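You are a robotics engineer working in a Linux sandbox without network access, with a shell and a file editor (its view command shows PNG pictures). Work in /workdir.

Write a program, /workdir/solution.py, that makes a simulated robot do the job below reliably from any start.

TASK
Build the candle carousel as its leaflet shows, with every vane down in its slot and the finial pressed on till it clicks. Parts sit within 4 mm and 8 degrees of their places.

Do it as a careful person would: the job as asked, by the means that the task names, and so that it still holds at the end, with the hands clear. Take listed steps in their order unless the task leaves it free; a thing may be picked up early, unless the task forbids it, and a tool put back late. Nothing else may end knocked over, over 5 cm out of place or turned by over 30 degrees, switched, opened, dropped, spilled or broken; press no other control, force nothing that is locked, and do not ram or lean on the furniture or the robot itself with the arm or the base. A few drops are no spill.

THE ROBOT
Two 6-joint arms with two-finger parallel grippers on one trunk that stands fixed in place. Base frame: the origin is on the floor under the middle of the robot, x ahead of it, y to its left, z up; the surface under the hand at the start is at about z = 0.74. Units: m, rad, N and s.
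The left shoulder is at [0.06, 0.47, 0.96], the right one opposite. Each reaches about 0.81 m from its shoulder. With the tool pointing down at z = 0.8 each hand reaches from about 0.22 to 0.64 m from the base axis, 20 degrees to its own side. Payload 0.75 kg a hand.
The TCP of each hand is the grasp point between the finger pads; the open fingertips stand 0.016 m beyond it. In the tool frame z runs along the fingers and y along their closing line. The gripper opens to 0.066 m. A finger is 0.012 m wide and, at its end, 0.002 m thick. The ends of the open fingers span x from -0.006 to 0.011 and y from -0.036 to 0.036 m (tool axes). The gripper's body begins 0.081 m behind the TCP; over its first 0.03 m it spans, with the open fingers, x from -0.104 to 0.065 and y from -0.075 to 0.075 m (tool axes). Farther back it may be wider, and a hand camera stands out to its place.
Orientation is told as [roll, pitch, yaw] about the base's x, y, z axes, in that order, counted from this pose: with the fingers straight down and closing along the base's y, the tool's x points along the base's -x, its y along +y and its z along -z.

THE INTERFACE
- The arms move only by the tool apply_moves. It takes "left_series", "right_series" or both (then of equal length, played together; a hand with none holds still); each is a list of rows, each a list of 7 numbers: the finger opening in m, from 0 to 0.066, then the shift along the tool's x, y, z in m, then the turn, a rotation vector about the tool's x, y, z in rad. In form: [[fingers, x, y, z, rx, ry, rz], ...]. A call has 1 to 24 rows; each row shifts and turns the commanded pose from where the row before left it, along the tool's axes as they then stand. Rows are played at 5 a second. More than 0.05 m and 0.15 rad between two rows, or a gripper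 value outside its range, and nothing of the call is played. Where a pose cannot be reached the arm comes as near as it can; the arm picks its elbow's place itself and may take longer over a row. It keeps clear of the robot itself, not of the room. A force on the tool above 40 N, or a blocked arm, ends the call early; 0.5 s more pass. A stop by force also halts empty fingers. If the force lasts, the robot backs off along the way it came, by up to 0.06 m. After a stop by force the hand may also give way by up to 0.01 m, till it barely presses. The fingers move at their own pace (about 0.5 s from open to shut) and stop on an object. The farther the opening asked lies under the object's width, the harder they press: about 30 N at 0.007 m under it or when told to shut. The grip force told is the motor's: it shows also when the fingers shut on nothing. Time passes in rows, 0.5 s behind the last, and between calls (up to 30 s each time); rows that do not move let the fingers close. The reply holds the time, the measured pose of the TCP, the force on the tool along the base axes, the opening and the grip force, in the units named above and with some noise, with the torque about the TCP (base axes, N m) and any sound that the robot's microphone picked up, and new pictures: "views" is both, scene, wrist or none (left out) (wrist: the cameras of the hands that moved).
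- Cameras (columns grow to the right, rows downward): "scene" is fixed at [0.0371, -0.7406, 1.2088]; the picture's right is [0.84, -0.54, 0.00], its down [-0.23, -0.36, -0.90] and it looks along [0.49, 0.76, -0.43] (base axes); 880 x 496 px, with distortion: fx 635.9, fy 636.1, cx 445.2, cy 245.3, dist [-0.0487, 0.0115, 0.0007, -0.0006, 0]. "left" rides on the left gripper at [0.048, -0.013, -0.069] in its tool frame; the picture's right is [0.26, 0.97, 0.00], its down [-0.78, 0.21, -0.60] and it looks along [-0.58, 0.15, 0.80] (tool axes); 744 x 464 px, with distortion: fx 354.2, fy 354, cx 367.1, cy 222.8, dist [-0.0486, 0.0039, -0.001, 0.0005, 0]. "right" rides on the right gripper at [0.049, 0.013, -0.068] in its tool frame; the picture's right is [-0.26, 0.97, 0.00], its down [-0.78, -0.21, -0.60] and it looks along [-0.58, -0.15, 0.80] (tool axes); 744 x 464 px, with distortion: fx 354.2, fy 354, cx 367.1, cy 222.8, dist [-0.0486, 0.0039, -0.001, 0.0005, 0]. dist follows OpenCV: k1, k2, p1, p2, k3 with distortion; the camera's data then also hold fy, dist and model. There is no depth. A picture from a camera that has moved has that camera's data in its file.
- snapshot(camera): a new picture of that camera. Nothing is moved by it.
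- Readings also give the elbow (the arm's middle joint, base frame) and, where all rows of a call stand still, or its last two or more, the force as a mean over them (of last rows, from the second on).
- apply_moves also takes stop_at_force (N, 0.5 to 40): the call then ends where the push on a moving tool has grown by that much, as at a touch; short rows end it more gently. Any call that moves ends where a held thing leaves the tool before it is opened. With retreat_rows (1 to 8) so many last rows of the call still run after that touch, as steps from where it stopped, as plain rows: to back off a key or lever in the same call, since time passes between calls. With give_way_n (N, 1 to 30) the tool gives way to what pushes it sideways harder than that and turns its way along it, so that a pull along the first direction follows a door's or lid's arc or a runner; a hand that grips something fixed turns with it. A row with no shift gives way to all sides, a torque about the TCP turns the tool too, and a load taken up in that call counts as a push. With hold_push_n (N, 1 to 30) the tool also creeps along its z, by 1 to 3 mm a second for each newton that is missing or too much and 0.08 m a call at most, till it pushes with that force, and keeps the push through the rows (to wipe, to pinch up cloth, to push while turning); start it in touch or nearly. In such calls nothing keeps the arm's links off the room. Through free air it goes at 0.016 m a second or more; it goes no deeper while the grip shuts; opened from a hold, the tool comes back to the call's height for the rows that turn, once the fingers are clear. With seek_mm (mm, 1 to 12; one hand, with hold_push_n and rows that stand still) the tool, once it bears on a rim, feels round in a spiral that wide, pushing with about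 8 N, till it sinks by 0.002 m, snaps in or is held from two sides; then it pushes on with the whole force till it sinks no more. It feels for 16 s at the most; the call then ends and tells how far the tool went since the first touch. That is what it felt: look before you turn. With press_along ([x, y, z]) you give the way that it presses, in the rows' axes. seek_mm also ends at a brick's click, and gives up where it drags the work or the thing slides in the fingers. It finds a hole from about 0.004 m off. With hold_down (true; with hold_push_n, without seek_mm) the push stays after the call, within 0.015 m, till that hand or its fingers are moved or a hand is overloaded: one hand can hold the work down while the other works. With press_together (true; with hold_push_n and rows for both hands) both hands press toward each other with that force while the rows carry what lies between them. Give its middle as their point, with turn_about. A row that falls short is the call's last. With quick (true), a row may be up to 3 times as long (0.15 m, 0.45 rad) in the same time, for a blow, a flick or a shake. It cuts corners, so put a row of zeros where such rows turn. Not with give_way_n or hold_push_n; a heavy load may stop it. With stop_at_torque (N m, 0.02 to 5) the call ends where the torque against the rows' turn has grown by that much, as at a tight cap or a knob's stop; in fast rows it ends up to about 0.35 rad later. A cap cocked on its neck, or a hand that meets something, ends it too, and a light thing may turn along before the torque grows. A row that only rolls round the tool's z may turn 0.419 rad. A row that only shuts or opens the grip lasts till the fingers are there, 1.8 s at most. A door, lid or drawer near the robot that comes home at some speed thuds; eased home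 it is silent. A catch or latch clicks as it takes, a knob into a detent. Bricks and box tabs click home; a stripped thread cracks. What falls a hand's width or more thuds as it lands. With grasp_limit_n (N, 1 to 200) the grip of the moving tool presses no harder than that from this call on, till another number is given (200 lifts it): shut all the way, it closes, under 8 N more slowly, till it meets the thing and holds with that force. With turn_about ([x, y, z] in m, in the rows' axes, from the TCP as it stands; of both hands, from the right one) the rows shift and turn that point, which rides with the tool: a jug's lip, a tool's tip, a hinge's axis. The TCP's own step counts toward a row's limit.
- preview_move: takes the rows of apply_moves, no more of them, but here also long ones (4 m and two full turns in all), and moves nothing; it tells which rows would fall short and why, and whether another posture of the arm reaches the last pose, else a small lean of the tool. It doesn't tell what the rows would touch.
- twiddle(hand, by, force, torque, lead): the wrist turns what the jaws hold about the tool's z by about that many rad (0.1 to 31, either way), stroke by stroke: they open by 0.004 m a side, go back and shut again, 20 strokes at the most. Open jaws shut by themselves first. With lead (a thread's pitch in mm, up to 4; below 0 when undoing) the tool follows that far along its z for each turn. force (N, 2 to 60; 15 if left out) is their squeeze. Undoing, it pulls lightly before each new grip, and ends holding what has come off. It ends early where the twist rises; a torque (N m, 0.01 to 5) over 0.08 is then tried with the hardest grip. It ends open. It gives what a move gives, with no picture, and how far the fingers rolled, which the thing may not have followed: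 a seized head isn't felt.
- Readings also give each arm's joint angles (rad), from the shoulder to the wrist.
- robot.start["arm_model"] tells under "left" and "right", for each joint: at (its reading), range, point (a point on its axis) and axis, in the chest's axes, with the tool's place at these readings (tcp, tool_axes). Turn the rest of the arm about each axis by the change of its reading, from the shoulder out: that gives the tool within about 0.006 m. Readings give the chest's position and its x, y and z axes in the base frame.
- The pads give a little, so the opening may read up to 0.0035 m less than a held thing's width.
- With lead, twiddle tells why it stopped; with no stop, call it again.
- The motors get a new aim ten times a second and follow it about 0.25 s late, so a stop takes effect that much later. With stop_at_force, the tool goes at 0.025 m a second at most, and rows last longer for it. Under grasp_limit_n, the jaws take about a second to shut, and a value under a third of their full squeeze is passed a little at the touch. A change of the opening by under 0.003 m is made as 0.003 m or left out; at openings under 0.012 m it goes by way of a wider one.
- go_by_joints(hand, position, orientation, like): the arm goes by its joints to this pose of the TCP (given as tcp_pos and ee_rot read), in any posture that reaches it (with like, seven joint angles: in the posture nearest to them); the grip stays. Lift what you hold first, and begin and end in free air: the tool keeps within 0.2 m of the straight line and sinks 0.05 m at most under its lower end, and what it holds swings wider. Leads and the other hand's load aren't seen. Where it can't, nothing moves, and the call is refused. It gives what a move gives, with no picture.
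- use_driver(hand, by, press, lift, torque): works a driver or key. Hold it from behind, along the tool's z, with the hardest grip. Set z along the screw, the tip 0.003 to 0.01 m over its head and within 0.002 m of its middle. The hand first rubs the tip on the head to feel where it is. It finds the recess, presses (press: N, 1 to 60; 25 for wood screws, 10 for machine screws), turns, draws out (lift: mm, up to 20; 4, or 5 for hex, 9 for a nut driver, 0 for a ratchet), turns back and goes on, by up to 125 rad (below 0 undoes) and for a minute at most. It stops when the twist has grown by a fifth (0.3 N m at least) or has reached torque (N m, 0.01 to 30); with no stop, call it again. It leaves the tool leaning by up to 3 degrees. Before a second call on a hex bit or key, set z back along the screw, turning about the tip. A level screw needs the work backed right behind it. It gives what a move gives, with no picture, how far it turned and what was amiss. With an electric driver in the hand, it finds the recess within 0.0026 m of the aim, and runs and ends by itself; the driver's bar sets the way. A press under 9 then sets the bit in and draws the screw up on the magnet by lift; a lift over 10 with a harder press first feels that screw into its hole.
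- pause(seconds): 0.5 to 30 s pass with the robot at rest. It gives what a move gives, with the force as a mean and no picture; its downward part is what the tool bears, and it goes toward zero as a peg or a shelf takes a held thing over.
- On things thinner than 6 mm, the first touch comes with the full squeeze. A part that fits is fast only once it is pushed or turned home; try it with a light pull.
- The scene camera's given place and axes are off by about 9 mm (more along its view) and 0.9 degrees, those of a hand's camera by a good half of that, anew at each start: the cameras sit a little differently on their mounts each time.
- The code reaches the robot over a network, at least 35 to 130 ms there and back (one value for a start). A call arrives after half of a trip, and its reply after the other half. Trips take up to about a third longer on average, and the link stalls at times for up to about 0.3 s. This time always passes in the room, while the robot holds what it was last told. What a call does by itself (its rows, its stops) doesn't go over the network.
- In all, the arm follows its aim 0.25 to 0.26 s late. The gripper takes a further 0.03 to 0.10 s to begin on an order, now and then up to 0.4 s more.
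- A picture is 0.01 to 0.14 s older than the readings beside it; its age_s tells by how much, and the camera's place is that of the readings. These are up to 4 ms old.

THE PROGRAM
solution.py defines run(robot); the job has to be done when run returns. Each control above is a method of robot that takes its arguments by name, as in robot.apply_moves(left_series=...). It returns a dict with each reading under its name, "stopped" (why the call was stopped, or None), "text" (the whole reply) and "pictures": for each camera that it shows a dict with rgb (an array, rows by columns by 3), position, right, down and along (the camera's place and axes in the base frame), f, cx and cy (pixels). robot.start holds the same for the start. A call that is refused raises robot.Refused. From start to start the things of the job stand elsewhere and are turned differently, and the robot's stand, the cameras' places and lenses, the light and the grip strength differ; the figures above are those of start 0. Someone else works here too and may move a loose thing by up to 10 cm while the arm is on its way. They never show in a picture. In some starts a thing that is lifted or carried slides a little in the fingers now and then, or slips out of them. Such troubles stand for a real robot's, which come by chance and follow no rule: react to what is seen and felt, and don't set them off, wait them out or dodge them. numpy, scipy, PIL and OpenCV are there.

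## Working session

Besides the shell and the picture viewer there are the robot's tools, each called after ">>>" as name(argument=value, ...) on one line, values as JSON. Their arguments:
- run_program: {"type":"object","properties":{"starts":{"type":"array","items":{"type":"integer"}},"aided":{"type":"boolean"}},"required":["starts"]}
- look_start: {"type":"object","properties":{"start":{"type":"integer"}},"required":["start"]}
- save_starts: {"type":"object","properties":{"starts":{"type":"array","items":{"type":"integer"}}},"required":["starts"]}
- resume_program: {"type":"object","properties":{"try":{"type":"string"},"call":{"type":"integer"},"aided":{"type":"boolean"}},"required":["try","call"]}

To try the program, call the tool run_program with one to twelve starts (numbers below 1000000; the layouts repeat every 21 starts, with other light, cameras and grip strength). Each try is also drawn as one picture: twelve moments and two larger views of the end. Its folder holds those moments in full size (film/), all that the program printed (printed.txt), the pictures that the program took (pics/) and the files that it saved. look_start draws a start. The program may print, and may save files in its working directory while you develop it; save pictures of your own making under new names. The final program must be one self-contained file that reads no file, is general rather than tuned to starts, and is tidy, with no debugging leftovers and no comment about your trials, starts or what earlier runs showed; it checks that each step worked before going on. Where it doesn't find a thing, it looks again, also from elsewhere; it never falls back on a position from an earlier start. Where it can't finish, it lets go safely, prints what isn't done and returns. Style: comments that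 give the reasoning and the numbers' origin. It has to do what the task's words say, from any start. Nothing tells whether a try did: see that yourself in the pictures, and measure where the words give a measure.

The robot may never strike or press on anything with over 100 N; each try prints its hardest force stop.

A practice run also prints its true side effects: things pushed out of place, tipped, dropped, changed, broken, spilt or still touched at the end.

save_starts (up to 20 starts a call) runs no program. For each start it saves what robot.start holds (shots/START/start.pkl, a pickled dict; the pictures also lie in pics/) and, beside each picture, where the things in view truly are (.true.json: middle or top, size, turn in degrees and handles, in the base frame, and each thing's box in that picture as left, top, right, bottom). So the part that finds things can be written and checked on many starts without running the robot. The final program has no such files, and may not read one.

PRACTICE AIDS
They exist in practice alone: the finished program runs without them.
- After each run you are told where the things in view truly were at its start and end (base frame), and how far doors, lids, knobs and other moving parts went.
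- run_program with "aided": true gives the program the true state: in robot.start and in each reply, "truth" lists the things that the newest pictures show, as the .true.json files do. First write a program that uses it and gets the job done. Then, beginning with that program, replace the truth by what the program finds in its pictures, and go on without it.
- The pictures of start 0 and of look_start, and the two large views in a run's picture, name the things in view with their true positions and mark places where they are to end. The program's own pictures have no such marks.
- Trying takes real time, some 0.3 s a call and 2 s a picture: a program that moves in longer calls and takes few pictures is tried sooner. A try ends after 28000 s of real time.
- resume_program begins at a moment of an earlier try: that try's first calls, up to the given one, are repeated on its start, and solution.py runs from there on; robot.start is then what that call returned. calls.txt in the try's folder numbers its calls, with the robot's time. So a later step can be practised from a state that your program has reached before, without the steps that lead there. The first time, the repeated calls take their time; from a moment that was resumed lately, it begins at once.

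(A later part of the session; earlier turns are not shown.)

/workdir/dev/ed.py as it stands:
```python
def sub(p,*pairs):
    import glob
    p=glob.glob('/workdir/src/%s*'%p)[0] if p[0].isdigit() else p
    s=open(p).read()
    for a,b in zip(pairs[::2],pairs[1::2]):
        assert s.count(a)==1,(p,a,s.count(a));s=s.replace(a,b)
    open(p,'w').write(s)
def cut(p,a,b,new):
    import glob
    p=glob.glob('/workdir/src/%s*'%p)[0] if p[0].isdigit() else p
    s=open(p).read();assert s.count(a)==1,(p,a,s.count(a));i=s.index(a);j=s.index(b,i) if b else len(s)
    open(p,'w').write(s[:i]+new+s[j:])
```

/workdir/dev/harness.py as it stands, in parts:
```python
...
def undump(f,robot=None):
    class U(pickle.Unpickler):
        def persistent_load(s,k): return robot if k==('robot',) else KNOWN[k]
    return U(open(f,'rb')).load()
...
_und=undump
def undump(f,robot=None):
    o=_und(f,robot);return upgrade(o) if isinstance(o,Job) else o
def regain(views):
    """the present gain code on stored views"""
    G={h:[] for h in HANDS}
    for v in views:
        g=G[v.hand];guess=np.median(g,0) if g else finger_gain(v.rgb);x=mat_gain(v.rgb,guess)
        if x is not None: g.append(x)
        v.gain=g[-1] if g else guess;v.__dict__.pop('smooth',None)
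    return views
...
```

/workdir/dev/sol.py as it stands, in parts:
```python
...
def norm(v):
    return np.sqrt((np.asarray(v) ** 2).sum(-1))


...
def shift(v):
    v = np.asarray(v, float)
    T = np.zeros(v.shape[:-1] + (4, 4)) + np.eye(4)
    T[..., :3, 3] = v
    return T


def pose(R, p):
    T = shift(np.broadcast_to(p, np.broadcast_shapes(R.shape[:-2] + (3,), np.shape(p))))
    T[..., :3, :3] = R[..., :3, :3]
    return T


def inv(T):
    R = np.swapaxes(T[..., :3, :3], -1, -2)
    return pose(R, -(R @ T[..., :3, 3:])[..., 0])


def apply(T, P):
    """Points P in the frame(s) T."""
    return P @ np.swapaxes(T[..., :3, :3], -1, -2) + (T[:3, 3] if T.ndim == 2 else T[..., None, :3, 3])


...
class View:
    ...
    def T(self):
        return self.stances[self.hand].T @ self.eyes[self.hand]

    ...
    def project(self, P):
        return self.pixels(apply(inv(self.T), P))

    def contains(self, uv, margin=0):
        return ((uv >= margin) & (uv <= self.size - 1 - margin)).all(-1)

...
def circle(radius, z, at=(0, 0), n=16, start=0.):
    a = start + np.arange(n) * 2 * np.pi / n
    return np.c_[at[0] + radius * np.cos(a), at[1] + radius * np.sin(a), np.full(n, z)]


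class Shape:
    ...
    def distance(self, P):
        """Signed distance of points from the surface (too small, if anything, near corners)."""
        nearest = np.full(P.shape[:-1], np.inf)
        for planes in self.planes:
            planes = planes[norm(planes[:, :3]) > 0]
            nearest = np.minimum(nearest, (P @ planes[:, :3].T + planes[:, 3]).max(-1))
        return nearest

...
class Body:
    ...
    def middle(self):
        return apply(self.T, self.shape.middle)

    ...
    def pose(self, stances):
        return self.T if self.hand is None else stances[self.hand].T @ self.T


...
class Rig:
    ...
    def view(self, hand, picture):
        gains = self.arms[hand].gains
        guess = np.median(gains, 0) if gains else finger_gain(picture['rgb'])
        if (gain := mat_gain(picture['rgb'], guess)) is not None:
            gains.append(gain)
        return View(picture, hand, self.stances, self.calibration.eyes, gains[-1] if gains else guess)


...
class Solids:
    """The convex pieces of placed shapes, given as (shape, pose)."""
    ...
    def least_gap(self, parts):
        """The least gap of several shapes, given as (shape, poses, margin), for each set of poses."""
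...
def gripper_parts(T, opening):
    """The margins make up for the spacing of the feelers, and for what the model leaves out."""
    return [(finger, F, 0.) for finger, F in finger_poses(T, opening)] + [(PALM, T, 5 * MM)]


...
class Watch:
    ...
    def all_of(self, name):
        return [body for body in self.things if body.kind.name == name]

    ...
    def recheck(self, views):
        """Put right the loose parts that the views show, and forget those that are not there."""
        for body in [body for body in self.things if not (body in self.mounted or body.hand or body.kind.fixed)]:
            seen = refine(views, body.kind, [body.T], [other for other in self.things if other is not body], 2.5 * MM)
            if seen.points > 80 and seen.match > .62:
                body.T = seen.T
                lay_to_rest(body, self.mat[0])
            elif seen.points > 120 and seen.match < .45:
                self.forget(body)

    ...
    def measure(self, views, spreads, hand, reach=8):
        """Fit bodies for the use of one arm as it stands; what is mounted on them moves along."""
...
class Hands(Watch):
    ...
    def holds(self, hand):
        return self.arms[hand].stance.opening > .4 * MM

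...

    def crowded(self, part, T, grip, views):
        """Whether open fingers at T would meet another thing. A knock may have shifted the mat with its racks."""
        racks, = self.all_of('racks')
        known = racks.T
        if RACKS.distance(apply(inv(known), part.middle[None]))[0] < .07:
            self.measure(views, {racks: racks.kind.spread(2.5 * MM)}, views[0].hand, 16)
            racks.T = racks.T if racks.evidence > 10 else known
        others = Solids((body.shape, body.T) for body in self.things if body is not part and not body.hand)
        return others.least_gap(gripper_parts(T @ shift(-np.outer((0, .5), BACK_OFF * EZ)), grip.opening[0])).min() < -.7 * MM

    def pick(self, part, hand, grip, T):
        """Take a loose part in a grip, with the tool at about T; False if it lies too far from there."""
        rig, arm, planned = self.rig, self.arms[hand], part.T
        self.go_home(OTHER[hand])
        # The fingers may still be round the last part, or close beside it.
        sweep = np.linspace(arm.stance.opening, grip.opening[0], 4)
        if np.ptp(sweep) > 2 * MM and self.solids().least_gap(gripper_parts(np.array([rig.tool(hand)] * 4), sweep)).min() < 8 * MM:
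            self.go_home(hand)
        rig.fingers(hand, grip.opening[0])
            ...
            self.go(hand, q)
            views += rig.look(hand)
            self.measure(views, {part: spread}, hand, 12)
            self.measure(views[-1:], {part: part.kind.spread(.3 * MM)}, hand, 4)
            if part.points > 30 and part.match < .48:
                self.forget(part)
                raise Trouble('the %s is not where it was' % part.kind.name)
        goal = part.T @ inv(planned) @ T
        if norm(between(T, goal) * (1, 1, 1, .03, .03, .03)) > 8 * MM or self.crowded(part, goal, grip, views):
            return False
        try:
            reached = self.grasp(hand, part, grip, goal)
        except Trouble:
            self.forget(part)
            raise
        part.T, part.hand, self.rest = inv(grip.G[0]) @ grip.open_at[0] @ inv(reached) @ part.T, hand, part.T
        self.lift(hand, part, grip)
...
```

```bash
cd /workdir; cat src/50_fit.py; cat dev/harness.py; cat dev/main_solution.py; cat build.py; wc -l /tmp/k_old.txt /tmp/k_new.txt
```

```text
# ---------------------------------------------------------------------------------------------
# Fitting known shapes to the edges in pictures
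# ---------------------------------------------------------------------------------------------

class Body:
    """A shape and its pose: in the room, or in the tool frame of the hand that holds it."""

    def __init__(self, shape, T, hand=None, kind=None):
        self.shape, self.T, self.hand, self.kind = shape, T, hand, kind
        self.match = self.merit = self.points = 0.

    @property
    def middle(self):
        return apply(self.T, self.shape.middle)

    @property
    def evidence(self):
        """Each border point that was found speaks for the pose, each other one against it."""
        return self.points * (self.match - .5)

    def pose(self, stances):
        return self.T if self.hand is None else stances[self.hand].T @ self.T


def sample(image, uv):
    """Bilinear values of an image at any array of pixel positions."""
    flat = uv.reshape(-1, 2).astype(np.float32)
    rows = np.concatenate([flat, np.zeros((-len(flat) % 1024 or 1024 * (not len(flat)), 2), np.float32)])
    values = cv2.remap(image, rows.reshape(-1, 1024, 2), None, cv2.INTER_LINEAR, borderMode=cv2.BORDER_REPLICATE)
    return values.reshape((-1,) + image.shape[2:])[:len(flat)].reshape(uv.shape[:-1] + image.shape[2:])


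def unhidden(P, eye, placed):
    """Which points the eye sees past the placed shapes, given as (shape, pose, margin)."""
    seen = np.ones(len(P), bool)
    if len(P):
        rays = P - eye
        towards = unit(rays.mean(0))
        cone, depth = angle_between(rays, towards).max(), norm(rays).max()
        for shape, T, margin in placed:
            middle = apply(T, shape.middle) - eye
            radius = shape.radius + max(margin, 0)
            if norm(middle) > radius and (norm(middle) - radius > depth or
                                          angle_between(middle, towards) > cone + np.arcsin(radius / norm(middle))):
                continue
            back = inv(T)
            seen[seen] = ~shape.hides(apply(back, P[seen]), apply(back, eye), margin)
    return seen


class Outline:
    """The edges of a placed shape that a view shows, as points with their normals in the picture."""

    def __init__(self, view, camera, shape, T, screens=(), spacing=3.):
        eye = camera[:3, 3]
        P, along, out, colour, border = shape.outline(apply(inv(T), eye))
        to_camera = inv(camera) @ T
        C = apply(to_camera, P)
        uv = view.pixels(C)
        run = view.pixels(apply(to_camera, P + .1 * MM * along)) - uv
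        normal = unit(run[:, ::-1] * [1, -1])
        normal *= np.sign(((view.pixels(apply(to_camera, P + .1 * MM * out)) - uv) * normal).sum(1) + 1e-12)[:, None]
        # Points lie about 1.5 mm apart on the shape; thin them out to the spacing in pixels.
        share = np.minimum(15 * norm(run) / spacing, 1) * view.contains(uv, 4) * (C[:, 2] > .01)
        keep = np.nonzero(np.diff(np.floor(np.cumsum(np.r_[.5, share]))) > 0)[0]
        keep = keep[unhidden(apply(T, P[keep]), eye, [(shape, T, -.12 * MM)])]
        self.in_picture = len(keep)
        keep = keep[unhidden(apply(T, P[keep]), eye, screens)]
        self.P, self.uv, self.normal = P[keep], uv[keep], normal[keep]
        self.colour, self.border = colour[keep].astype(int), border[keep]
        if shape is TREE and len(keep):
            # From above, a tier has the next one behind it; green on green shows no better than an inner edge.
            inside, beside = apply(inv(T), eye), self.P + .7 * MM * unit(out[keep])
            self.border &= ~shape.hides(beside + .06 * unit(beside - inside), inside)

    def search(self, view, reach):
        """The three most likely edges across each point, within so many pixels."""
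        s = np.arange(-2 * reach - 4, 2 * reach + 5) / 2
        line = self.uv[:, None] + s[:, None] * self.normal[:, None]
        side = self.normal[:, None, ::-1] * [1, -1]
        profile = np.mean([sample(view.smooth, line + k * side) for k in (-1, 0, 1)], 0)
        slope = norm(profile[:, 4:-2] - profile[:, 2:-4])
        before, peak, after = slope[:, :-2], slope[:, 1:-1], slope[:, 2:]
        weight = ((peak >= before) & (peak > after)) * np.maximum(peak - 2.5, 0) / (peak + 10)
        place = s[4:-4] + .25 * (after - before) / np.maximum(2 * peak - before - after, 1e-3)
        # A border has the shape's colour on its inner side, and mostly another one outside.
        alike = likeness(profile, self.colour[:, None])
        inside, outside = alike[:, :-8], alike[:, 8:]
        weight *= np.where(self.border[:, None], (.15 + .85 * inside) * (1 - .5 * outside),
                           .05 + .45 * np.maximum(inside, outside))
        best = np.argsort(-weight, 1)[:, :3]
        self.offsets, self.weights = np.take_along_axis(place, best, 1), np.take_along_axis(weight, best, 1)


def fit(views, spreads, scenery=(), reach=6, anchor=None, apart=np.zeros(3), riders=()):
    """Move bodies onto their edges in the views.

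    `spreads` tells for each body how far off it may be, along and about its own axes (or gives
    the covariance). `riders` are pairs of a further body and the one that it helps to place;
    those in `scenery` only hide things. The arms are allowed the calibration's rest, except for
    the stance `anchor`: the result then holds for that arm as it stands, and the other arm is
    expected to be off by `apart`. Each body gets `points`, the number of border points looked for
    on it and its riders, `match`, the share of them found, and `merit`, which also counts inner
    edges. Gives the fitted poses of bodies and stances."""
    leaders = {body: body for body in spreads} | dict(riders)
    bodies = list(leaders)
    stances = list(dict.fromkeys(v.stances[h] for v in views for h in [v.hand] + [b.hand for b in bodies] if h))
    slot = {item: slice(6 * k, 6 * k + 6) for k, item in enumerate([*spreads, *stances])}
    starts = [body.T for body in spreads] + [shift(apart * bool(anchor and s.hand != anchor.hand)) @ s.T for s in stances]
    pairs = list(itertools.product(views, bodies))
    # Between the two arms more is left than between two stances of one.
    rests = [Calibration.REST * (1 if anchor is None else 0 if s is anchor else 1.5 if s.hand == anchor.hand else 5)
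             for s in stances]
    # Blur and glare make a thing look a little fatter or thinner; that is one more unknown for each view.
    spread = np.concatenate([np.zeros(6 * len(spreads))] + rests + [np.full(len(pairs), .25)]) + 1e-7
    x, prior = np.zeros(len(spread)), np.diag(spread ** -2)
    for body, given in spreads.items():
        prior[slot[body], slot[body]] = np.linalg.inv(np.diag(given ** 2 + 1e-14) if given.ndim == 1 else given)

    def poses():
        T = dict(zip(slot, starts @ twist(x[:6 * len(slot)].reshape(-1, 6))))
        return T | {rider: T[leader] @ inv(leader.T) @ rider.T for rider, leader in riders}

    def placed(view, body, T):
        if body.hand is None:
            return T.get(body, body.T)
        holder = view.stances[body.hand]
        return T.get(holder, holder.T) @ T.get(body, body.T)

    rounds = [(r, (r / 1.5, r / 2, r / 3)) for r in (reach, reach // 2) if r > 4 + 2 * (r < reach)]
    rounds += [(4, (2.5, 1.8, 1.3)), (2, (1., .8, .7, .7))]
    for reach, widths in rounds:
        T, outlines = poses(), []
        for view, body in pairs:
            screens = view.grippers(T) + [(b.shape, placed(view, b, T), .4 * MM)
                                          for b in dict.fromkeys(bodies + list(scenery)) if b is not body]
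            outline = Outline(view, T[view.stances[view.hand]] @ view.eyes[view.hand], body.shape,
                              placed(view, body, T), screens)
            outline.search(view, reach)
            outlines.append(outline)
        for width in widths:
            T, H, g = poses(), prior, prior @ x
            for k, ((view, body), outline) in enumerate(zip(pairs, outlines), 6 * len(slot)):
                if not len(outline.P):
                    continue
                own = view.stances[view.hand]
                camera, at = T[own] @ view.eyes[view.hand], placed(view, body, T)
                P = apply(at, outline.P)
                C = apply(inv(camera), P)
                moved = ((view.pixels(C) - outline.uv) * outline.normal).sum(1) + x[k] * outline.border
                miss = moved[:, None] - outline.offsets
                likely = outline.weights * np.exp(-.5 * (miss / width) ** 2)
                outline.found = (outline.weights * (abs(miss) < 1.2)).max(1)
                share = likely / (likely.sum(1, keepdims=True) + .06)
                weight = share.sum(1)
                miss = (share * miss).sum(1) / np.maximum(weight, 1e-9)
                pull = np.stack([((view.pixels(C + 1e-6 * e) - view.pixels(C)) * outline.normal).sum(1)
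                                 for e in np.eye(3)], 1) * 1e6 @ camera[:3, :3].T
                J = np.zeros((len(P), len(x)))
                J[:, k] = outline.border
                movers = [(leaders[body], placed(view, leaders[body], T), 1), (own, T[own], -1)]
                if body.hand:
                    movers.append((view.stances[body.hand], T[view.stances[body.hand]], 1))
                for item, F, sign in movers:
                    J[:, slot[item]] += sign * np.c_[pull @ F[:3, :3], cross(P - F[:3, 3], pull) @ F[:3, :3]]
                # Riders have some play, so they only tip the scales.
                weighted = J.T * weight / width ** 2 * (1 if body in spreads else .08)
                H, g = H + weighted @ J, g + weighted @ miss
            x -= np.linalg.solve(H, g)
    T = poses()
    for body in spreads:
        found, border = np.hstack([np.zeros((2, 0))] + [[np.minimum(o.found / .22, 1), o.border] for (_, b), o
                                                        in zip(pairs, outlines) if leaders[b] is body and len(o.P)])
        body.T, body.points, body.match = T[body], border.sum(), found @ border / max(border.sum(), 1)
        body.merit = body.match + .15 * np.log(1 + found.sum())
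    return T
"""Development wrapper: logs, checkpoints, stored views."""
import os;os.environ['OMP_NUM_THREADS']=os.environ['OPENBLAS_NUM_THREADS']='1'
import sys,time,pickle,traceback,glob,io
sys.path.insert(0,'/workdir/dev')
import sol
from sol import *
np.set_printoptions(precision=1,suppress=True,linewidth=220)
KNOWN={('kind',n):k for n,k in KINDS.items()};KNOWN.update({('shape',n):k.shape for n,k in KINDS.items()})
for n_,sh_ in (('vane rack',Shape(Solid(ORANGE, box((-12, 12), (-90, 90), (0, 16)), 2))),('taper rack',Shape(Solid(ORANGE, box((-15, 15), (-95, 95), (0, 14)), 2)))):
    KNOWN['shape',n_]=sh_;KNOWN['kind',n_]=Kind(n_,sh_,1,2,fixed=True)
IDS={id(v):k for k,v in KNOWN.items()}
class Rec:
    def __init__(s,robot,n=0): s._r=robot;s.start=robot.start;s.Refused=robot.Refused;s.n=n;s.t=robot.start.get('t',0);s.truth=None
    def __getattr__(s,k):
        def f(**kw):
            s.n+=1;r=getattr(s._r,k)(**kw);s.t=r.get('t',s.t)
            if r.get('truth'): s.truth=r['truth']
            t=r.get('text','');x=[l for l in t.splitlines() if any(w in l.lower() for w in('sound','heard','click','thud','short','left the tool'))]
            if r.get('stopped') or x: log('   !',k,r.get('stopped'),x)
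            return r
        return f
class P(pickle.Pickler):
    def persistent_id(s,o): return ('robot',) if isinstance(o,Rec) else IDS.get(id(o))
def dump(o,f):
    with open(f,'wb') as h: P(h).dump(o)
def undump(f,robot=None):
    class U(pickle.Unpickler):
        def persistent_load(s,k): return robot if k==('robot',) else KNOWN[k]
    return U(open(f,'rb')).load()
def _gs(s):
    d={k:v for k,v in s.__dict__.items() if k!='smooth'};d['rgb']=cv2.imencode('.png',d['rgb'])[1];return d
def _ss(s,d):
    s.__dict__.update(d)
    if s.rgb.ndim<3: s.rgb=cv2.imdecode(s.rgb,1)
View.__getstate__=_gs;View.__setstate__=_ss
R=None;LOG=None
def log(*a,show=False):
    global LOG
    if LOG is None: LOG=open('log.txt','w')
    print('%4d %4.0f'%(R.n,R.t) if R else '',*a,file=LOG,flush=True)
    if show: print('%d %.0f'%(R.n,R.t),*a,flush=True)
def mm(x): return np.r_[x[:3]*1e3,x[3:]/DEG]
def wrapm(cls,name):
    def deco(f):
        orig=getattr(cls,name);setattr(cls,name,lambda self,*a,**k:f(orig,self,*a,**k))
    return deco
STATE={'m':0}
@wrapm(Watch,'measure')
def _(orig,s,views,spreads,hand,*a,**k):
    b0={b:b.T for b in spreads};STATE['m']+=1;nm='m_%04d.pkl'%R.n
    P_=orig(s,views,spreads,hand,*a,**k)
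    o=' '.join('%s %.2f/%d %s'%(b.kind.name,b.match,b.points,mm(between(T,b.T))) for b,T in b0.items())
    if len(b0)>1:
        X=[b.pose(s.rig.stances) for b in b0];o=o[:0]+' '.join('%s %.2f/%d d%.1f'%(b.kind.name,b.match,b.points,norm(between(T,b.T)[:3])*1e3) for b,T in b0.items())+' rel %s'%mm(between(X[1],X[0]))
    st=[mm(between(x.T,T))[:3] for x,T in P_.items() if isinstance(x,Stance) and x is not s.arms[hand].stance]
    log('   fit',hand[0],len(views),o,*st)
    dump((views,list(spreads),s.things,{x:T for x,T in P_.items() if isinstance(x,Stance)},b0,spreads),nm);return P_
@wrapm(Rig,'settle')
def _(orig,s,hand,goal,point,*a,**k):
    n=R.n;r=orig(s,hand,goal,point,*a,**k);log('   settle',hand[0],R.n-n,'%.2f'%(r*1e3),(apply(s.tool(hand),point)-apply(goal,point))*1e3);return r
@wrapm(Rig,'sink')
def _(orig,s,hand,point,depth,**k):
    p=apply(s.tool(hand),point);orig(s,hand,point,depth,**k);log('   sink %.1f'%(depth*1e3),(apply(s.tool(hand),point)-p)*1e3,'F',np.array(s.reply[hand+'_ft_force']))
@wrapm(Rig,'straight')
def _(orig,s,hand,goal,*a,**k):
    orig(s,hand,goal,*a,**k);log('   straight',hand[0],(s.tool(hand)-goal)[:3,3]*1e3,'F',np.array(s.reply[hand+'_ft_force']),'o %.1f'%(s.reply[hand+'_opening']*1e3))
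@wrapm(Rig,'fingers')
def _(orig,s,hand,o,**k):
    r=orig(s,hand,o,**k);log('   fingers',hand[0],'%.1f->%.1f'%(o*1e3,r*1e3),s.reply[hand+'_grasp_force']);return r
@wrapm(Hands,'pick')
def _(orig,s,part,hand,grip,T):
    log(' pick',part.kind.name,hand,part.T[:3,3]*1e3,'up',part.T[2,:3],'w %.1f cost %.1f tilt %.0f skew %.0f'%(grip.width[0]*1e3,grip.cost[0],np.arccos(-T[2,2])/DEG,norm(between(grip.G[0],grip.open_at[0])[3:])/DEG),'at',apply(grip.G[0],PADS)*1e3);return orig(s,part,hand,grip,T)
@wrapm(Hands,'hand_over')
def _(orig,s,part,T,held,taken):
    checkpoint(s);log(' handover',part.hand,T[:3,3]*1e3,'w %.1f'%(taken.width[0]*1e3),'at',apply(taken.G[0],PADS)*1e3);return orig(s,part,T,held,taken)
@wrapm(Mounting,'run')
def _(orig,s):
    checkpoint(s.job);log(' mount',s.part.kind.name,s.hand,s.seat[:3,3]*1e3,'tilt %.0f'%(np.arccos(-s.tool_at(0)[2,2])/DEG));return orig(s)
@wrapm(Job,'confirm')
def _(orig,s,step,part,*a):
    seats=s.free_seats(step);r=orig(s,step,part,*a);T=inv(s.support(step).T)@part.T;log(' mounted' if r else ' NOT mounted',part.kind.name,mm(between(step.nearest(seats,T),T)),'%.2f'%part.match);return r
@wrapm(Job,'recover')
def _(orig,s,t):
    log(traceback.format_exc(limit=-3).replace('/workdir/dev/','')[-420:] if 0 else '',' TROUBLE',t,[f.name for f in traceback.extract_tb(t.__traceback__) if f.name not in('_','<lambda>')][1:]);checkpoint(s,'tr');STATE['t']=STATE.get('t',0)+1
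    if STATE['t']>STATE.get('most',99): raise RuntimeError('enough')
    import contextlib
    with contextlib.redirect_stdout(io.StringIO()): return orig(s,t)
@wrapm(Hands,'put_down')
def _(orig,s,part):
    log(' put down',part.kind.name,part.hand);return orig(s,part)
@wrapm(Watch,'forget')
def _(orig,s,b):
    orig(s,b);log(' forget',b.kind.name,s.lost[-1].middle*1e3)
@wrapm(Job,'bring')
def _(orig,s,*a):
    checkpoint(s);return orig(s,*a)
@wrapm(Watch,'detect')
def _(orig,s,views,P_,least):
    dump((views,s.things,P_,least),'d_%04d.pkl'%R.n);n=len(s.things);orig(s,views,P_,least);log(' detect',len(views),' '.join('%s %.2f'%(b.kind.name[:4],b.match)+(' %s up %.2f'%(b.T[:3,3]*1e3,b.T[2,2]) if n else '') for b in s.things[n:]),'missing',s.missing())
@wrapm(Rig,'press')
def _(orig,s,hand,goal,point,F):
    orig(s,hand,goal,point,F);log('   press',F,'F',np.array(s.reply[hand+'_ft_force']),(s.tool(hand)-goal)[:3,3]*1e3,'snaps',s.snaps)
@wrapm(Job,'inspect')
def _(orig,s):
    checkpoint(s);log(' inspect');return orig(s)
Rig.snaps=0
MOVES=[]
@wrapm(Rig,'follow')
def _(orig,s,paths,**k):
    pre={h:(s.arms[h].stance.q.copy(),s.arms[h].aim.copy(),{w:v.copy() for w,v in s.arms[h].learnt.items()},s.arms[h].aims(p-s.arms[h].offsets)) for h,p in paths.items()}
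    orig(s,paths,**k)
    for h,p in paths.items():
        a=s.arms[h];q0,a0,L,(aims,way)=pre[h]
        MOVES.append(dict(n=R.n,h=h,q0=q0,a0=a0,L=L,aims=np.array(aims),way=way,path=p-a.offsets,q=a.stance.q,aim=a.aim,learn=k.get('learn',True),grip=a.grip))
def checkpoint(job,name='ck'):
    rp=job.rig.reply;job.rig.reply={k:v for k,v in rp.items() if k!='pictures' and k not in HANDS and k!='scene'};dump(job,name+'_%04d.pkl'%R.n);job.rig.reply=rp
def start(robot):
    """-> job, resumed"""
    global R
    if robot.start.get('t',0)>1:
        run,n=open('/workdir/resume.txt').read().split();R=Rec(robot,int(n));job=undump('/workdir/runs/%s/ck_%04d.pkl'%(run,int(n)),R)
        log('resume; tcp diff',[(np.array(robot.start[h+'_tcp_pos'])-job.rig.reply[h+'_tcp_pos'])*1e3 for h in HANDS] if 'left_tcp_pos' in robot.start else '-');return job,True
    R=Rec(robot);return Job(R),False
def guarded(f):
    t=time.process_time()
    try: f()
    except Exception as e: log(traceback.format_exc(limit=-4));log('FAILED',repr(e),show=True)
    pickle.dump(MOVES,open('moves.pkl','wb'));log('cpu %.0f'%(time.process_time()-t),show=True)
def upgrade(job):
    """checkpoints from before context 10"""
    if not hasattr(job,'zones'):
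        job.zones=surroundings(*job.mat,np.zeros((0,3)))[1];job.fetches=6*(len(job.mounted)==1)
    if not job.all_of('racks'):
        job.things=[b for b in job.things if 'rack' not in b.kind.name]+[Body(RACKS,upright(job.base.T),kind=KINDS['racks'])]
    if not hasattr(job,'losses'): job.losses=[(KINDS[[n for n,k in KINDS.items() if k.shape is b.shape][0]],b.middle) for b in job.lost]
    return job
_und=undump
def undump(f,robot=None):
    o=_und(f,robot);return upgrade(o) if isinstance(o,Job) else o
def regain(views):
    """the present gain code on stored views"""
    G={h:[] for h in HANDS}
    for v in views:
        g=G[v.hand];guess=np.median(g,0) if g else finger_gain(v.rgb);x=mat_gain(v.rgb,guess)
        if x is not None: g.append(x)
        v.gain=g[-1] if g else guess;v.__dict__.pop('smooth',None)
    return views
_up=upgrade
def upgrade(job):
    if not hasattr(job,"apart"): job.apart=np.zeros(3)
    if not hasattr(job,"all_handy"): job.all_handy=not job.fetches
    for a in job.arms.values():
        if not hasattr(a,'gains'): a.gains=[a.gain]
    return _up(job)
import sys;sys.path.insert(0,'/workdir/dev')
from harness import *
def run(robot):
    job,resumed=start(robot);STATE['most']=12;STATE['quiet']=True
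    def f():
        if not resumed: job.survey()
        job.build();job.finish()
    guarded(f)
    log('mounted',len(job.mounted)-1,'troubles',STATE.get('t',0),show=True)
"""Concatenate src/*.py into dev/sol.py (and into solution.py with the argument 'final')."""
import glob,sys
s='\n\n'.join(open(f).read().rstrip('\n')+'\n' for f in sorted(glob.glob('/workdir/src/*.py')))
open('/workdir/dev/sol.py','w').write(s)
if 'final' in sys.argv: open('/workdir/solution.py','w').write(s)
  21 /tmp/k_old.txt
  19 /tmp/k_new.txt
  40 total
```

```bash
cd /workdir; pkill -f t_kit; paste -d'\n' /tmp/k_old.txt /tmp/k_new.txt | cut -c1-200 | tail -12; cp -r src src_ctx13
cat > /tmp/e.py <<'EOF'
from ed import sub,cut
cut('87',"    def crowded(self","    def pick(self",'''    def crowded(self, part, planned, T, grip, views):
        """Whether open fingers at T would come much nearer to another thing than at the planned pose."""
        def gap(T):
            others = Solids((body.shape, body.T) for body in self.things if body is not part and not body.hand)
            return others.least_gap(gripper_parts(T @ shift(-np.outer((0, .5), BACK_OFF * EZ)), grip.opening[0])).min()

        racks, = self.all_of('racks')
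        known, least = racks.T, np.clip(gap(planned) - 2 * MM, -.7 * MM, 3 * MM)
        # A knock may have shifted the mat with its racks.
        if RACKS.distance(apply(inv(known), part.middle[None]))[0] < .07:
            self.measure(views, {racks: racks.kind.spread(2.5 * MM)}, views[0].hand, 16)
            racks.T = racks.T if racks.evidence > 10 else known
        return gap(T) < least

''')
sub('87',"self.crowded(part, goal, grip, views)","self.crowded(part, T, goal, grip, views)")
sub('85',"""            if seen.points > 80 and seen.match > .62:
""","""            # A poor sight may show that a part has moved, but does not better a pose that still holds.
            moved = norm(seen.middle - body.middle) > 4 * MM
            if seen.points > (80 if moved else 200) and seen.match > (.62 if moved else .75):
""")
sub('50',"""    # Blur and glare make a thing look a little fatter or thinner; that is one more unknown for each view.
    spread = np.concatenate([np.zeros(6 * len(spreads))] + rests + [np.full(len(pairs), .25)]) + 1e-7
""","""    # Blur and glare make a thing look a little fatter or thinner, most of all the platter's shiny
    # shaft; that is one more unknown (in pixels) for each view.
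    swell = [.8 if body.shape is PLATTER else .25 for _, body in pairs]
    spread = np.concatenate([np.zeros(6 * len(spreads)), *rests, swell]) + 1e-7
""")
EOF
PYTHONPATH=dev python /tmp/e.py; sed -i "s/STATE\['most'\]=12/STATE['most']=18/" dev/main_solution.py; cp dev/main_solution.py solution.py; ./py -c "import harness; print('ok')"; cat dev/t_conf.py; ls runs/029_start58/*.pkl | head -5
```

```text
029_start56 t 49 n 21 [] vanes 97 96 96 94 86 85 least 0.67 []
029_start56 t 89 n 21 [] vanes 97 97 97 96 95 83 least 0.66 []
029_start57 t 51 n 21 [] vanes 97 95 95 95 86 90 least 0.67 []
029_start57 t 79 n 21 [] vanes 97 97 95 95 91 89 least 0.67 []
029_start58 t 166 n 21 [] vanes 87 77 76 66 64 71 least 0.64 []
029_start58 t 169 n 21 [] vanes 92 83 80 71 75 60 least 0.63 [('vane', array([ 731., -439.,  769.]), 0.6, -0.46)]
029_start59 t 41 n 21 [] vanes 98 96 95 95 93 83 least 0.69 []
029_start59 t 37 n 21 [] vanes 98 97 97 96 94 86 least 0.69 []
029_start60 t 43 n 21 [] vanes 97 96 95 87 89 71 least 0.70 [('vane', array([449., 280., 755.]), 0.71, 0.99)]

029_start61 t 39 n 21 [] vanes 97 97 97 96 96 94 least 0.70 []

ok
from harness import *
import harness,re
harness.R=type('R',(),dict(n=0,t=0));os.chdir('/tmp');harness.dump=lambda *a:None;harness.log=lambda *a,**k:VERB and print(*a)
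VERB='v' in sys.argv
def case(run,n):
    d='/workdir/runs/%s/'%run;num=lambda f:int(f[-8:-4])
    ck=max(f for f in glob.glob(d+'ck_*') if num(f)<n);job=undump(ck);ms=sorted(f for f in glob.glob(d+'m_*') if num(ck)<num(f)<=n)
    part=job.load('left') or job.load('right');hand=part.hand;k=job.things.index(part)
    for f in ms:
        views,bodies,things,T,b0,sp=undump(f)
        if f==ms[0]: first=things
        if f==ms[-1]: break
        last,lv=things,views
        other=views[0].stances[OTHER[hand]]
        if other in T: p=things[k].pose(views[0].stances)[:3,3];job.apart=(job.apart+(apply(T[other]@inv(other.T),p)-p)*(1 if hand=='left' else -1))/2
    for b,x in zip(job.things,last): b.T=x.T
    step=job.due();support=job.support(step);seat=step.nearest(job.free_seats(step),inv(support.T)@part.pose(lv[0].stances))
    U=first[job.things.index(support)].T;job.place(support,pose(swing(support.T[:3,2],U[:3,2])@support.T[:3,:3],U[:3,3]))
    for h in HANDS: job.arms[h].stance=views[0].stances[h]
    if 'g' in sys.argv: regain(views)
    part.T,part.hand=support.T@seat@step.sag,None;t=time.time();r=job.confirm(step,part,views,hand);T=inv(support.T)@part.T
    print(run,n,part.kind.name,r,'%.2f sup %.2f'%(part.match,support.match),mm(between(step.nearest(step.seats,T),T)),job.apart*1e3,'t %.0f'%(time.time()-t),flush=True)
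for a in sys.argv[1:]:
    if ':' in a: case(a.split(':')[0],int(a.split(':')[1]))
runs/029_start58/ck_0188.pkl
runs/029_start58/ck_0204.pkl
runs/029_start58/ck_0231.pkl
runs/029_start58/ck_0244.pkl
runs/029_start58/ck_0269.pkl
```

```bash
cd /workdir; cat dev/t_kit.py; grep -m3 detect runs/029_start58/log.txt | cut -c1-400; cat src/55_find.py
```

```text
from harness import *
import harness
harness.R=type('R',(),dict(n=0,t=0));os.makedirs('/tmp/k%d'%os.getpid());os.chdir('/tmp/k%d'%os.getpid())
Watch.look_round=lambda *a,**k:None;harness.dump=lambda *a:None
if os.environ.get('OLD'): sol.TONES=sol.TONES[:10];sol.COLOUR_TABLE=sol.colour_table()
for run in sys.argv[1:]:
    d='/workdir/runs/%s/'%run
    views=regain(undump(sorted(glob.glob(d+'d_*'))[0])[0]);old=_o=harness._und(sorted(glob.glob(d+'ck_*'))[0])
    w=Watch.__new__(Watch);w.rig=old.rig;w.arms=old.arms;w.things=[];w.mounted={};w.lost=[];w.losses=[];w.base=None;w.mat=shift([.49, 0, TABLE + 8 * MM]), .29, .52
    t=time.time();w.find_kit(views)
    far=[(b.kind.name,(b.middle*1e3).round(),round(float(b.match),2),round(float(b.T[2,2]),2)) for b in w.things[2:] if min([norm(b.middle-o.middle) for o in old.things if o.kind is b.kind]+[1])>.004]
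    print(run,'t %.0f'%(time.time()-t),'n',len(w.things),w.missing(),'vanes',' '.join('%.0f'%(100*b.match) for b in w.all_of('vane')),'least %.2f'%min(b.match for b in w.things if b.kind.name!='vane'),far,flush=True)
  44  114  detect 20 base 0.91 missing ['racks', 'post', 'taper', 'platter', 'hub', 'beam', 'tree', 'finial', 'vane']
  44  114  detect 20 post 0.89 [ 379.6 -137.9  746. ] up 1.00 post 0.83 [ 380.  -197.5  746. ] up 1.00 tape 0.98 [ 305.7 -188.1  746.9] up 1.00 tape 0.97 [ 306.5 -288.3  745.9] up 1.00 tape 0.96 [ 305.5 -138.4  748.4] up 1.00 tape 0.94 [ 306.1 -238.4  747.6] up 1.00 plat 0.88 [ 625.4 -242.   747.5] up 1.00 hub 0.97 [ 509.8 -256.1  746.8] up 1.00 beam 0.83 [284.6  42.  747.4] up 1.00 tree 0.92 [ 50
  44  114  detect 20  missing ['vane']
# ---------------------------------------------------------------------------------------------
# Finding things: colours of several views meet in a volume, shapes are searched for in it, and
# the edges in the pictures decide
# ---------------------------------------------------------------------------------------------

TABLE = .74
DICE = np.random.default_rng(0)


class Kind:
    """A sort of thing. It is the same after 1 / `fold` of a turn about its z axis (0: after any
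    turn); `likes` are the moves that colours alone may not tell apart."""

    def __init__(self, name, shape, count, fold, likes=(), fixed=False):
        self.name, self.shape, self.count, self.fold, self.fixed = name, shape, count, fold, fixed
        self.likes, self.turns = [np.eye(4), *likes], turn(2, np.linspace(0, 2 * np.pi, fold or 120, False))
        self.marks = shape.skin[spread_out(shape.skin[:, :3], 20), :3]
        # Probes want a colour just inside the shape, and not 6 mm outside. White is the table's too.
        colours, areas = np.unique(shape.skin[shape.skin[:, 6] != WHITE, 6], return_counts=True)
        rows = []
        for colour, share in zip(colours, areas ** .5 / (areas ** .5).sum()):
            skin = shape.skin[shape.skin[:, 6] == colour]
            for depth, worth, count in ((-1 * MM, 1, 48), (6 * MM, -.7, 32)):
                P = skin[:, :3] + depth * skin[:, 3:6]
                P = P[shape.distance(P) > depth - 1 * MM]
                P = P[spread_out(P, int(count * share) + 4)]
                rows.append(np.c_[P, np.full((len(P), 2), (colour, worth * share / len(P)))])
        rows = np.vstack(rows)
        self.probes, self.colours, self.worths = rows[:, :3], rows[:, 3].astype(int), rows[:, 4]

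    def alike(self, poses):
        """All the poses that look the same as the given ones."""
        return (np.reshape(poses, (-1, 1, 4, 4)) @ self.turns).reshape(-1, 4, 4)

    def spread(self, distance):
        """The spread of a pose whose points may all be off by about that distance."""
        squares = ((self.shape.corners - self.shape.middle) ** 2).mean(0)
        turns = np.minimum(distance / np.sqrt(squares.sum() - squares), .3)
        return np.r_[distance, distance, distance, turns * ((.02, .02, 1) if self.fixed else 1)]


class Volume:
    """How well each cell of a box in the room agrees with each colour in the views."""

    STEP = 3 * MM

    def __init__(self, views, low, high, known, mat):
        self.mat = mat
        self.low, self.size = np.array(low), np.ceil((np.array(high) - low) / self.STEP).astype(int)
        self.agree = np.zeros((BLUE, *self.size), np.uint8)
        charts = [self.chart(view, known) for view in views]
        for layer in range(1, self.size[0] - 1, 8):
            cells = np.stack(grid(np.arange(layer, min(layer + 8, self.size[0] - 1)),
                                  *[np.arange(1, n - 1) for n in self.size[1:]]), -1)
            votes = np.zeros((len(cells), len(COLOURS)), np.int16)
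            for view, chart in zip(views, charts):
                uv = view.project(self.low + self.STEP * cells)
                i = np.nonzero(view.contains(uv))[0]
                votes[i] += chart[(uv[i, 1] / 2 + .25).astype(int), (uv[i, 0] / 2 + .25).astype(int)]
                # Where mat or table show through in most views, there is nothing.
                alive = votes @ np.where(np.isin(COLOURS, (BLUE, WHITE)), 1, -1) < 1.8 * 255
                cells, votes = cells[alive], votes[alive]
            # Another thing's colour tells less against a cell than mat or table: it may only hide it.
            against = (votes @ np.where(np.isin(COLOURS, (BLUE, WHITE)), 2, 1))[:, None] - votes + 1.5 * 255
            self.agree[(slice(None), *cells.T)] = (255. * votes / (votes + against)).T[:BLUE]
        # No part of the kit but the base makes a patch that is 8 cm wide.
        for colour in (RED, ORANGE, GREEN, CREAM, BRASS):
            patch = ndimage.grey_dilation(ndimage.grey_opening(self.agree[colour, :, :, :10].max(2), 27), 5)
            self.agree[colour] -= np.minimum(self.agree[colour], patch[..., None])
        for body in known:
            self.explain(body)

    @staticmethod
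    def chart(view, known):
        """The chance of each colour at half the picture's size; none where a gripper is, and none of
        a known thing's main colour where that thing is."""
        chart = COLOUR_TABLE[colour_index(view.smooth)]
        chart = cv2.resize(chart, None, fx=.5, fy=.5, interpolation=cv2.INTER_AREA)
        for body in known:
            covered = np.zeros(chart.shape[:2], np.uint8)
            for uv in (view.project(apply(body.T, hull)) for hull in body.shape.hulls):
                if view.contains(uv).any():
                    cv2.fillConvexPoly(covered, cv2.convexHull(np.int32(uv / 2 + .25)), 1)
            chart[cv2.dilate(covered, None) > 0, np.bincount(body.shape.skin[:, 6].astype(int)).argmax()] = 0
        rows, columns = (np.arange(n // 8) * 8 + 3.5 for n in view.size[::-1])
        eye = view.T[:3, 3]
        free = unhidden(eye + .6 * view.rays(np.stack(grid(rows, columns)[::-1], -1)), eye, view.grippers())
        free = ndimage.binary_erosion(free.reshape(len(rows), -1), border_value=1)
        return chart * cv2.resize(free.astype(np.uint8), chart.shape[1::-1], interpolation=cv2.INTER_NEAREST)[..., None]

    def cells(self, P):
        index = np.clip(((P - self.low) / self.STEP + .5).astype(int), 0, self.size - 1)
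        return tuple(np.moveaxis(index, -1, 0))

    def explain(self, body):
        """Clear the cells that a found thing accounts for, and those that it screens from above."""
        P = apply(body.T, body.shape.corners)
        low, high = self.cells(P.min(0) - 12 * MM), self.cells(P.max(0) + 6 * MM)
        cells = np.stack(grid(*[np.arange(a, b + 1) for a, b in zip(low, high)]), -1)
        P, back = self.low + self.STEP * cells, inv(body.T)
        cells = cells[np.minimum(*[body.shape.distance(apply(back, P + h * EZ)) for h in (0, 5 * MM)]) < 4 * MM]
        for colour in np.unique(body.shape.skin[:, 6]).astype(int):
            self.agree[(colour, *cells.T)] //= 4

    def score(self, kind, T):
        P = apply(T, kind.probes)
        # Things rest on the table, or on something low.
        afloat = np.maximum(P[:, kind.worths > 0, 2].min(1) - TABLE - .03, 0)
        # The kit keeps near the mat, while cloths and leaflets of like colours lie farther out.
        beyond = (abs(apply(inv(self.mat[0]), P.mean(1))[:, :2]) - self.mat[1:]).max(1)
        agreement = self.agree[(kind.colours, *self.cells(P))] @ kind.worths / 255
        return agreement * np.interp(beyond, (.02, .07), (1, .6)) - 15 * afloat

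    def climb(self, kind, T, steps, stride):
        """Improve each of the poses by random steps; gives them with their scores, best first."""
        T, value, middle = T.copy(), self.score(kind, T), shift(kind.shape.middle)
        scale = kind.spread(stride)
        for _ in range(steps):
            move = DICE.normal(size=(len(T), 6)) * (DICE.random((len(T), 6)) < .5) * scale
            new = T @ middle @ twist(move) @ inv(middle)
            gained = self.score(kind, new)
            T[gained >= value], value = new[gained >= value], np.maximum(gained, value)
        return T[np.argsort(-value)], np.sort(value)[::-1]

    def seeds(self, kind):
        """Random poses that put a probe on a cell of its colour; large patches get few of them."""
        pairs = [np.zeros((0, 6))]
        for colour in np.unique(kind.colours):
            hot = self.low + self.STEP * np.argwhere(self.agree[colour, :, :, :24] > 90)
            if len(hot):
                _, place, crowd = np.unique((hot[:, :2] // .04) @ [1, 1000], return_inverse=True, return_counts=True)
                chance, n = 1 / (crowd[place] + 150), 16000 // len(set(kind.colours))
                probes = kind.probes[(kind.colours == colour) & (kind.worths > 0)]
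                pairs.append(np.c_[DICE.choice(hot, n, p=chance / chance.sum()), DICE.choice(probes, n)])
        pairs = np.vstack(pairs)
        R = turn(2, DICE.uniform(-np.pi, np.pi, len(pairs)))
        if len(pairs) and not kind.fixed:
            R[::3, :3, :3], R[1::3, :3, :3] = (Rotation.random(len(R[k::3]), DICE).as_matrix() for k in (0, 1))
        return shift(pairs[:, :3]) @ R @ shift(-pairs[:, 3:])

    def propose(self, kind, count, avoid):
        """For so many places, the poses in which the kind's probes meet their colours best."""
        T = self.seeds(kind)
        if not len(T):
            return []
        for steps, stride, each, most in ((0, 0, 14, 900), (14, 5 * MM, 5, 300), (25, 3 * MM, 2, 90), (40, 1.5 * MM, 1, 60)):
            T, value = self.climb(kind, T, steps, stride)
            middles = apply(T, kind.shape.middle[None])[:, 0]
            place = (middles[:, :2] // max(.025, kind.shape.radius / 2)) @ [1, 1000]
            order = np.argsort(place, kind='stable')
            keep = np.sort(order[np.arange(len(T)) - np.searchsorted(place[order], place[order]) < each])[:most]
            T, value, middles = T[keep], value[keep], middles[keep]
        places, taken = [], list(avoid)
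        for best in T[value > .12]:
            body = Body(kind.shape, best)
            if len(places) < count and all(overlap(body, other, 7 * MM) < .4 for other in taken):
                taken.append(body)
                likes = [self.climb(kind, np.array([best @ like] * 6), 25, 1.5 * MM) for like in kind.likes]
                likes.sort(key=lambda like: -like[1][0])
                places.append([poses[0] for poses, values in likes if values[0] > .55 * likes[0][1][0]])
        return places


def best_views(views, P, count, scenery=()):
    """The views that show most of the points P, best from about 0.2 m and from different sides."""
    point, rated = P.mean(0), {}
    for view in sorted((v for v in views if v.contains(v.project(P), 4).any()), key=lambda v: norm(v.T[:3, 3] - point))[:24]:
        eye, far = view.T[:3, 3], norm(view.T[:3, 3] - point) / .2
        screens = view.grippers() + [(body.shape, body.pose(view.stances), -3 * MM) for body in scenery]
        shown = (view.contains(view.project(P), 4) & unhidden(P, eye, screens)).mean()
        if shown > .25:
            rated[view] = shown ** 2 * min(far, far ** -1.5)
    chosen = []
    while rated and len(chosen) < count:
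        chosen.append(max(rated, key=rated.get))
        del rated[chosen[-1]]
        for view in rated:
            rated[view] *= min(.4 + angle_between(view.T[:3, 3] - point, chosen[-1].T[:3, 3] - point), 1)
    return chosen


def refine(views, kind, poses, scenery, off=4 * MM):
    """The body, started from each of the poses in turn, that the edges bear out best."""
    near = best_views(views, apply(poses[0], kind.marks), 6, scenery)

    def settled(T, views=near, reaches=(8, 8, 8)):
        body = Body(kind.shape, T, kind=kind)
        for reach in reaches * (len(views) > 1):
            before = body.match
            fit(views, {body: kind.spread(off * reach / 8)}, scenery, reach)
            if body.match < max(.3, before + .04):
                break
        if apply(body.T, kind.shape.corners)[:, 2].min() < TABLE - 6 * MM:
            body.match, body.merit = body.match / 2, body.merit / 2
        return body

    def best_of(bodies, count=1):
        return sorted(bodies, key=lambda body: -body.merit)[:count]

    best, = best_of(map(settled, poses[:3]))
    for others in (poses, None):
        if best.match < .8 and (others or best.match > .4):
            rough = [settled(T, near[:3], (20,)) for T in others or best.T @ np.array(kind.likes)]
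            best, = best_of([best] + [settled(body.T) for body in best_of(rough, 3)])
    if kind.name == 'hub':
        # Its outline is the same upside down; only the further edges of its slots tell the two apart.
        best = max(best, settled(best.T @ kind.likes[-1]), key=lambda body: body.evidence)
    return best


def overlap(a, b, margin=1.5 * MM):
    """The share of a's surface that lies in b, or within the margin of it."""
    if norm(a.middle - b.middle) > a.shape.radius + b.shape.radius:
        return 0.
    return (b.shape.distance(apply(inv(b.T) @ a.T, a.shape.skin[::5, :3])) < margin).mean()


def find(volume, views, kind, count, known, least, hints):
    """Up to `count` things of a kind that are not among the known ones, the clearest first;
    `hints` are poses that are worth a try."""
    found, tried, spent = [], [refine(views, kind, [T], known) for T in hints], [body for body in known if body.kind is kind]
    for needed in np.maximum((.8, .7, .66, .58), least):
        for poses in volume.propose(kind, count - len(found) + 1, spent) if len(found) < count else ():
            tried.append(refine(views, kind, poses, known + found))
            # A place that gave a middling match is worth another try; the others are done with.
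            if not .35 < tried[-1].match < .7:
                spent += [tried[-1], Body(kind.shape, poses[0])]
        for body in sorted(tried, key=lambda body: -body.match):
            if (body.match > needed and body.points > 60 and len(found) < count
                    and all(overlap(body, other) < .35 for other in known + found)):
                found.append(body)
                volume.explain(body)
    return found
```

```bash
cd /workdir; grep detect runs/029_start58/log.txt | head -6 | cut -c1-100,600-1400; ls runs/029_start58/pics | head -5; cat > dev/t_h.py <<'EOF'
from harness import *
import harness
d='/workdir/runs/029_start58/'
views=regain(undump(sorted(glob.glob(d+'d_*'))[0])[0])
P=np.array([[.731,-.439,.769]])
tiles=[]
for v in sorted(views,key=lambda v:norm(v.T[:3,3]-P[0])):
    uv=v.project(P)
    if v.contains(uv,10).all() and len(tiles)<4:
        im=cv2.copyMakeBorder(v.rgb.copy(),80,80,80,80,0);u,w=uv[0].astype(int)+80
        cv2.circle(im,(int(u),int(w)),25,(255,0,255),1);tiles.append(cv2.resize(im[w-75:w+75,u-75:u+75],None,fx=2,fy=2))
cv2.imwrite('/workdir/v/a.png',np.hstack(tiles)[...,::-1])
EOF
./py dev/t_h.py
```

```text
  44  114  detect 20 base 0.91 missing ['racks', 'post', 'taper', 'platter', 'hub', 'beam', 'tree', 
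  44  114  detect 20 post 0.89 [ 379.6 -137.9  746. ] up 1.00 post 0.83 [ 380.  -197.5  746. ] up 1.384.4 757.5] up 0.82 vane 0.75 [451.2 280.6 764. ] up 1.00 vane 0.71 [ 733.5 -499.9  776.1] up 0.94 missing ['vane']
  44  114  detect 20  missing ['vane']
 188  505  detect 75 vane 0.78 [381.5 333.6 758.6] up 0.86 vane 0.77 [250.5 293.1 750.7] up 0.89 mis
 776 1758  detect 12  missing ['hub']
 809 1836  detect 26  missing ['hub']
000_left.json
000_left.png
000_right.json
000_right.png
000_scene.json
```

View /workdir/v/a.png

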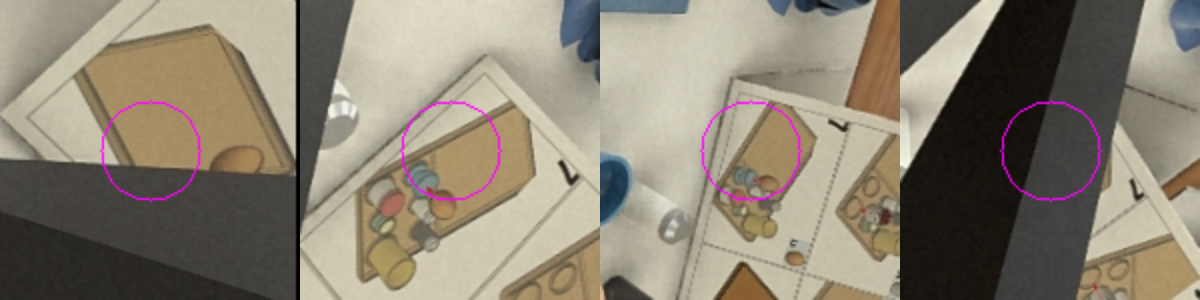

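```bash
cd /workdir; cat > dev/t_h.py <<'EOF'
from harness import *
import harness
for d in sorted(glob.glob('/workdir/runs/02[69]_start*/')):
    job=harness._und(sorted(glob.glob(d+'ck_*'))[0])
    b=[((abs(apply(inv(job.mat[0]),t.middle[None])[0,:2])-job.mat[1:]).max(),t.kind.name,t.match) for t in job.things]
    print(d[-8:],['%.0f %s %.2f'%(x*1e3,n,m) for x,n,m in sorted(b)[-3:]])
EOF
./py dev/t_h.py
```

```text
start22/ ['11 hub 0.98', '22 tree 0.96', '36 tree 0.93']
start23/ ['22 tree 0.96', '22 tree 0.96', '24 vane 0.88']
start24/ ['-10 vane 0.87', '-4 tree 0.94', '15 tree 0.91']
start25/ ['-3 platter 0.91', '-3 beam 0.84', '10 finial 0.88']
start26/ ['-2 hub 0.97', '2 vane 0.83', '31 tree 0.90']
start27/ ['-11 hub 0.98', '15 tree 0.90', '29 tree 0.93']
start29/ ['15 hub 0.98', '20 vane 0.72', '49 tree 0.92']
start31/ ['-38 taper 0.98', '-7 tree 0.94', '42 tree 0.92']
start32/ ['-10 tree 0.93', '-4 hub 0.95', '-0 vane 0.96']
start33/ ['-7 finial 0.88', '13 tree 0.92', '36 tree 0.94']
start41/ ['-16 platter 0.92', '-7 tree 0.91', '-7 finial 0.85']
start42/ ['-18 vane 0.93', '22 tree 0.95', '65 tree 0.79']
start49/ ['7 hub 0.96', '16 tree 0.95', '17 vane 0.79']
start51/ ['-4 tree 0.88', '-4 vane 0.93', '4 vane 0.89']
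start53/ ['-10 tree 0.95', '-3 hub 0.98', '-0 vane 0.96']
start55/ ['0 vane 0.89', '15 vane 0.82', '37 finial 0.94']
start56/ ['-5 platter 0.93', '30 finial 0.89', '41 tree 0.94']
start57/ ['-25 vane 0.95', '-5 tree 0.95', '1 tree 0.95']
start58/ ['-13 platter 0.88', '13 finial 0.91', '130 vane 0.71']
start59/ ['-14 vane 0.94', '-6 tree 0.93', '29 vane 0.82']
start60/ ['19 hub 0.96', '22 tree 0.97', '25 vane 0.93']
start61/ ['-10 finial 0.88', '-0 tree 0.92', '15 tree 0.90']
start62/ ['-16 platter 0.93', '-6 tree 0.91', '-6 finial 0.84']
```

```bash
cd /workdir; cat > /tmp/e.py <<'EOF'
from ed import sub,cut
sub('55',"""    def score(self, kind, T):
""","""    def beyond(self, P):
        \"\"\"How far points lie off the mat. The kit keeps near it, while cloths and leaflets of like colours lie farther out.\"\"\"
        return (abs(apply(inv(self.mat[0]), P)[:, :2]) - self.mat[1:]).max(1)

    def score(self, kind, T):
""","""        # The kit keeps near the mat, while cloths and leaflets of like colours lie farther out.
        beyond = (abs(apply(inv(self.mat[0]), P.mean(1))[:, :2]) - self.mat[1:]).max(1)
""","","np.interp(beyond, (.02, .07), (1, .6))","np.interp(self.beyond(P.mean(1)), (.02, .07), (1, .6))",
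"""            if (body.match > needed and body.points > 60 and len(found) < count
""","""            doubt = np.interp(volume.beyond(body.middle[None])[0], (.07, .11), (0, .15))
            if (body.match > needed + doubt and body.points > 60 and len(found) < count
""")
EOF
PYTHONPATH=dev python /tmp/e.py; ./py dev/t_kit.py 029_start58
```

```text
029_start58 t 147 n 20 ['vane'] vanes 92 83 79 75 66 least 0.63 []
```

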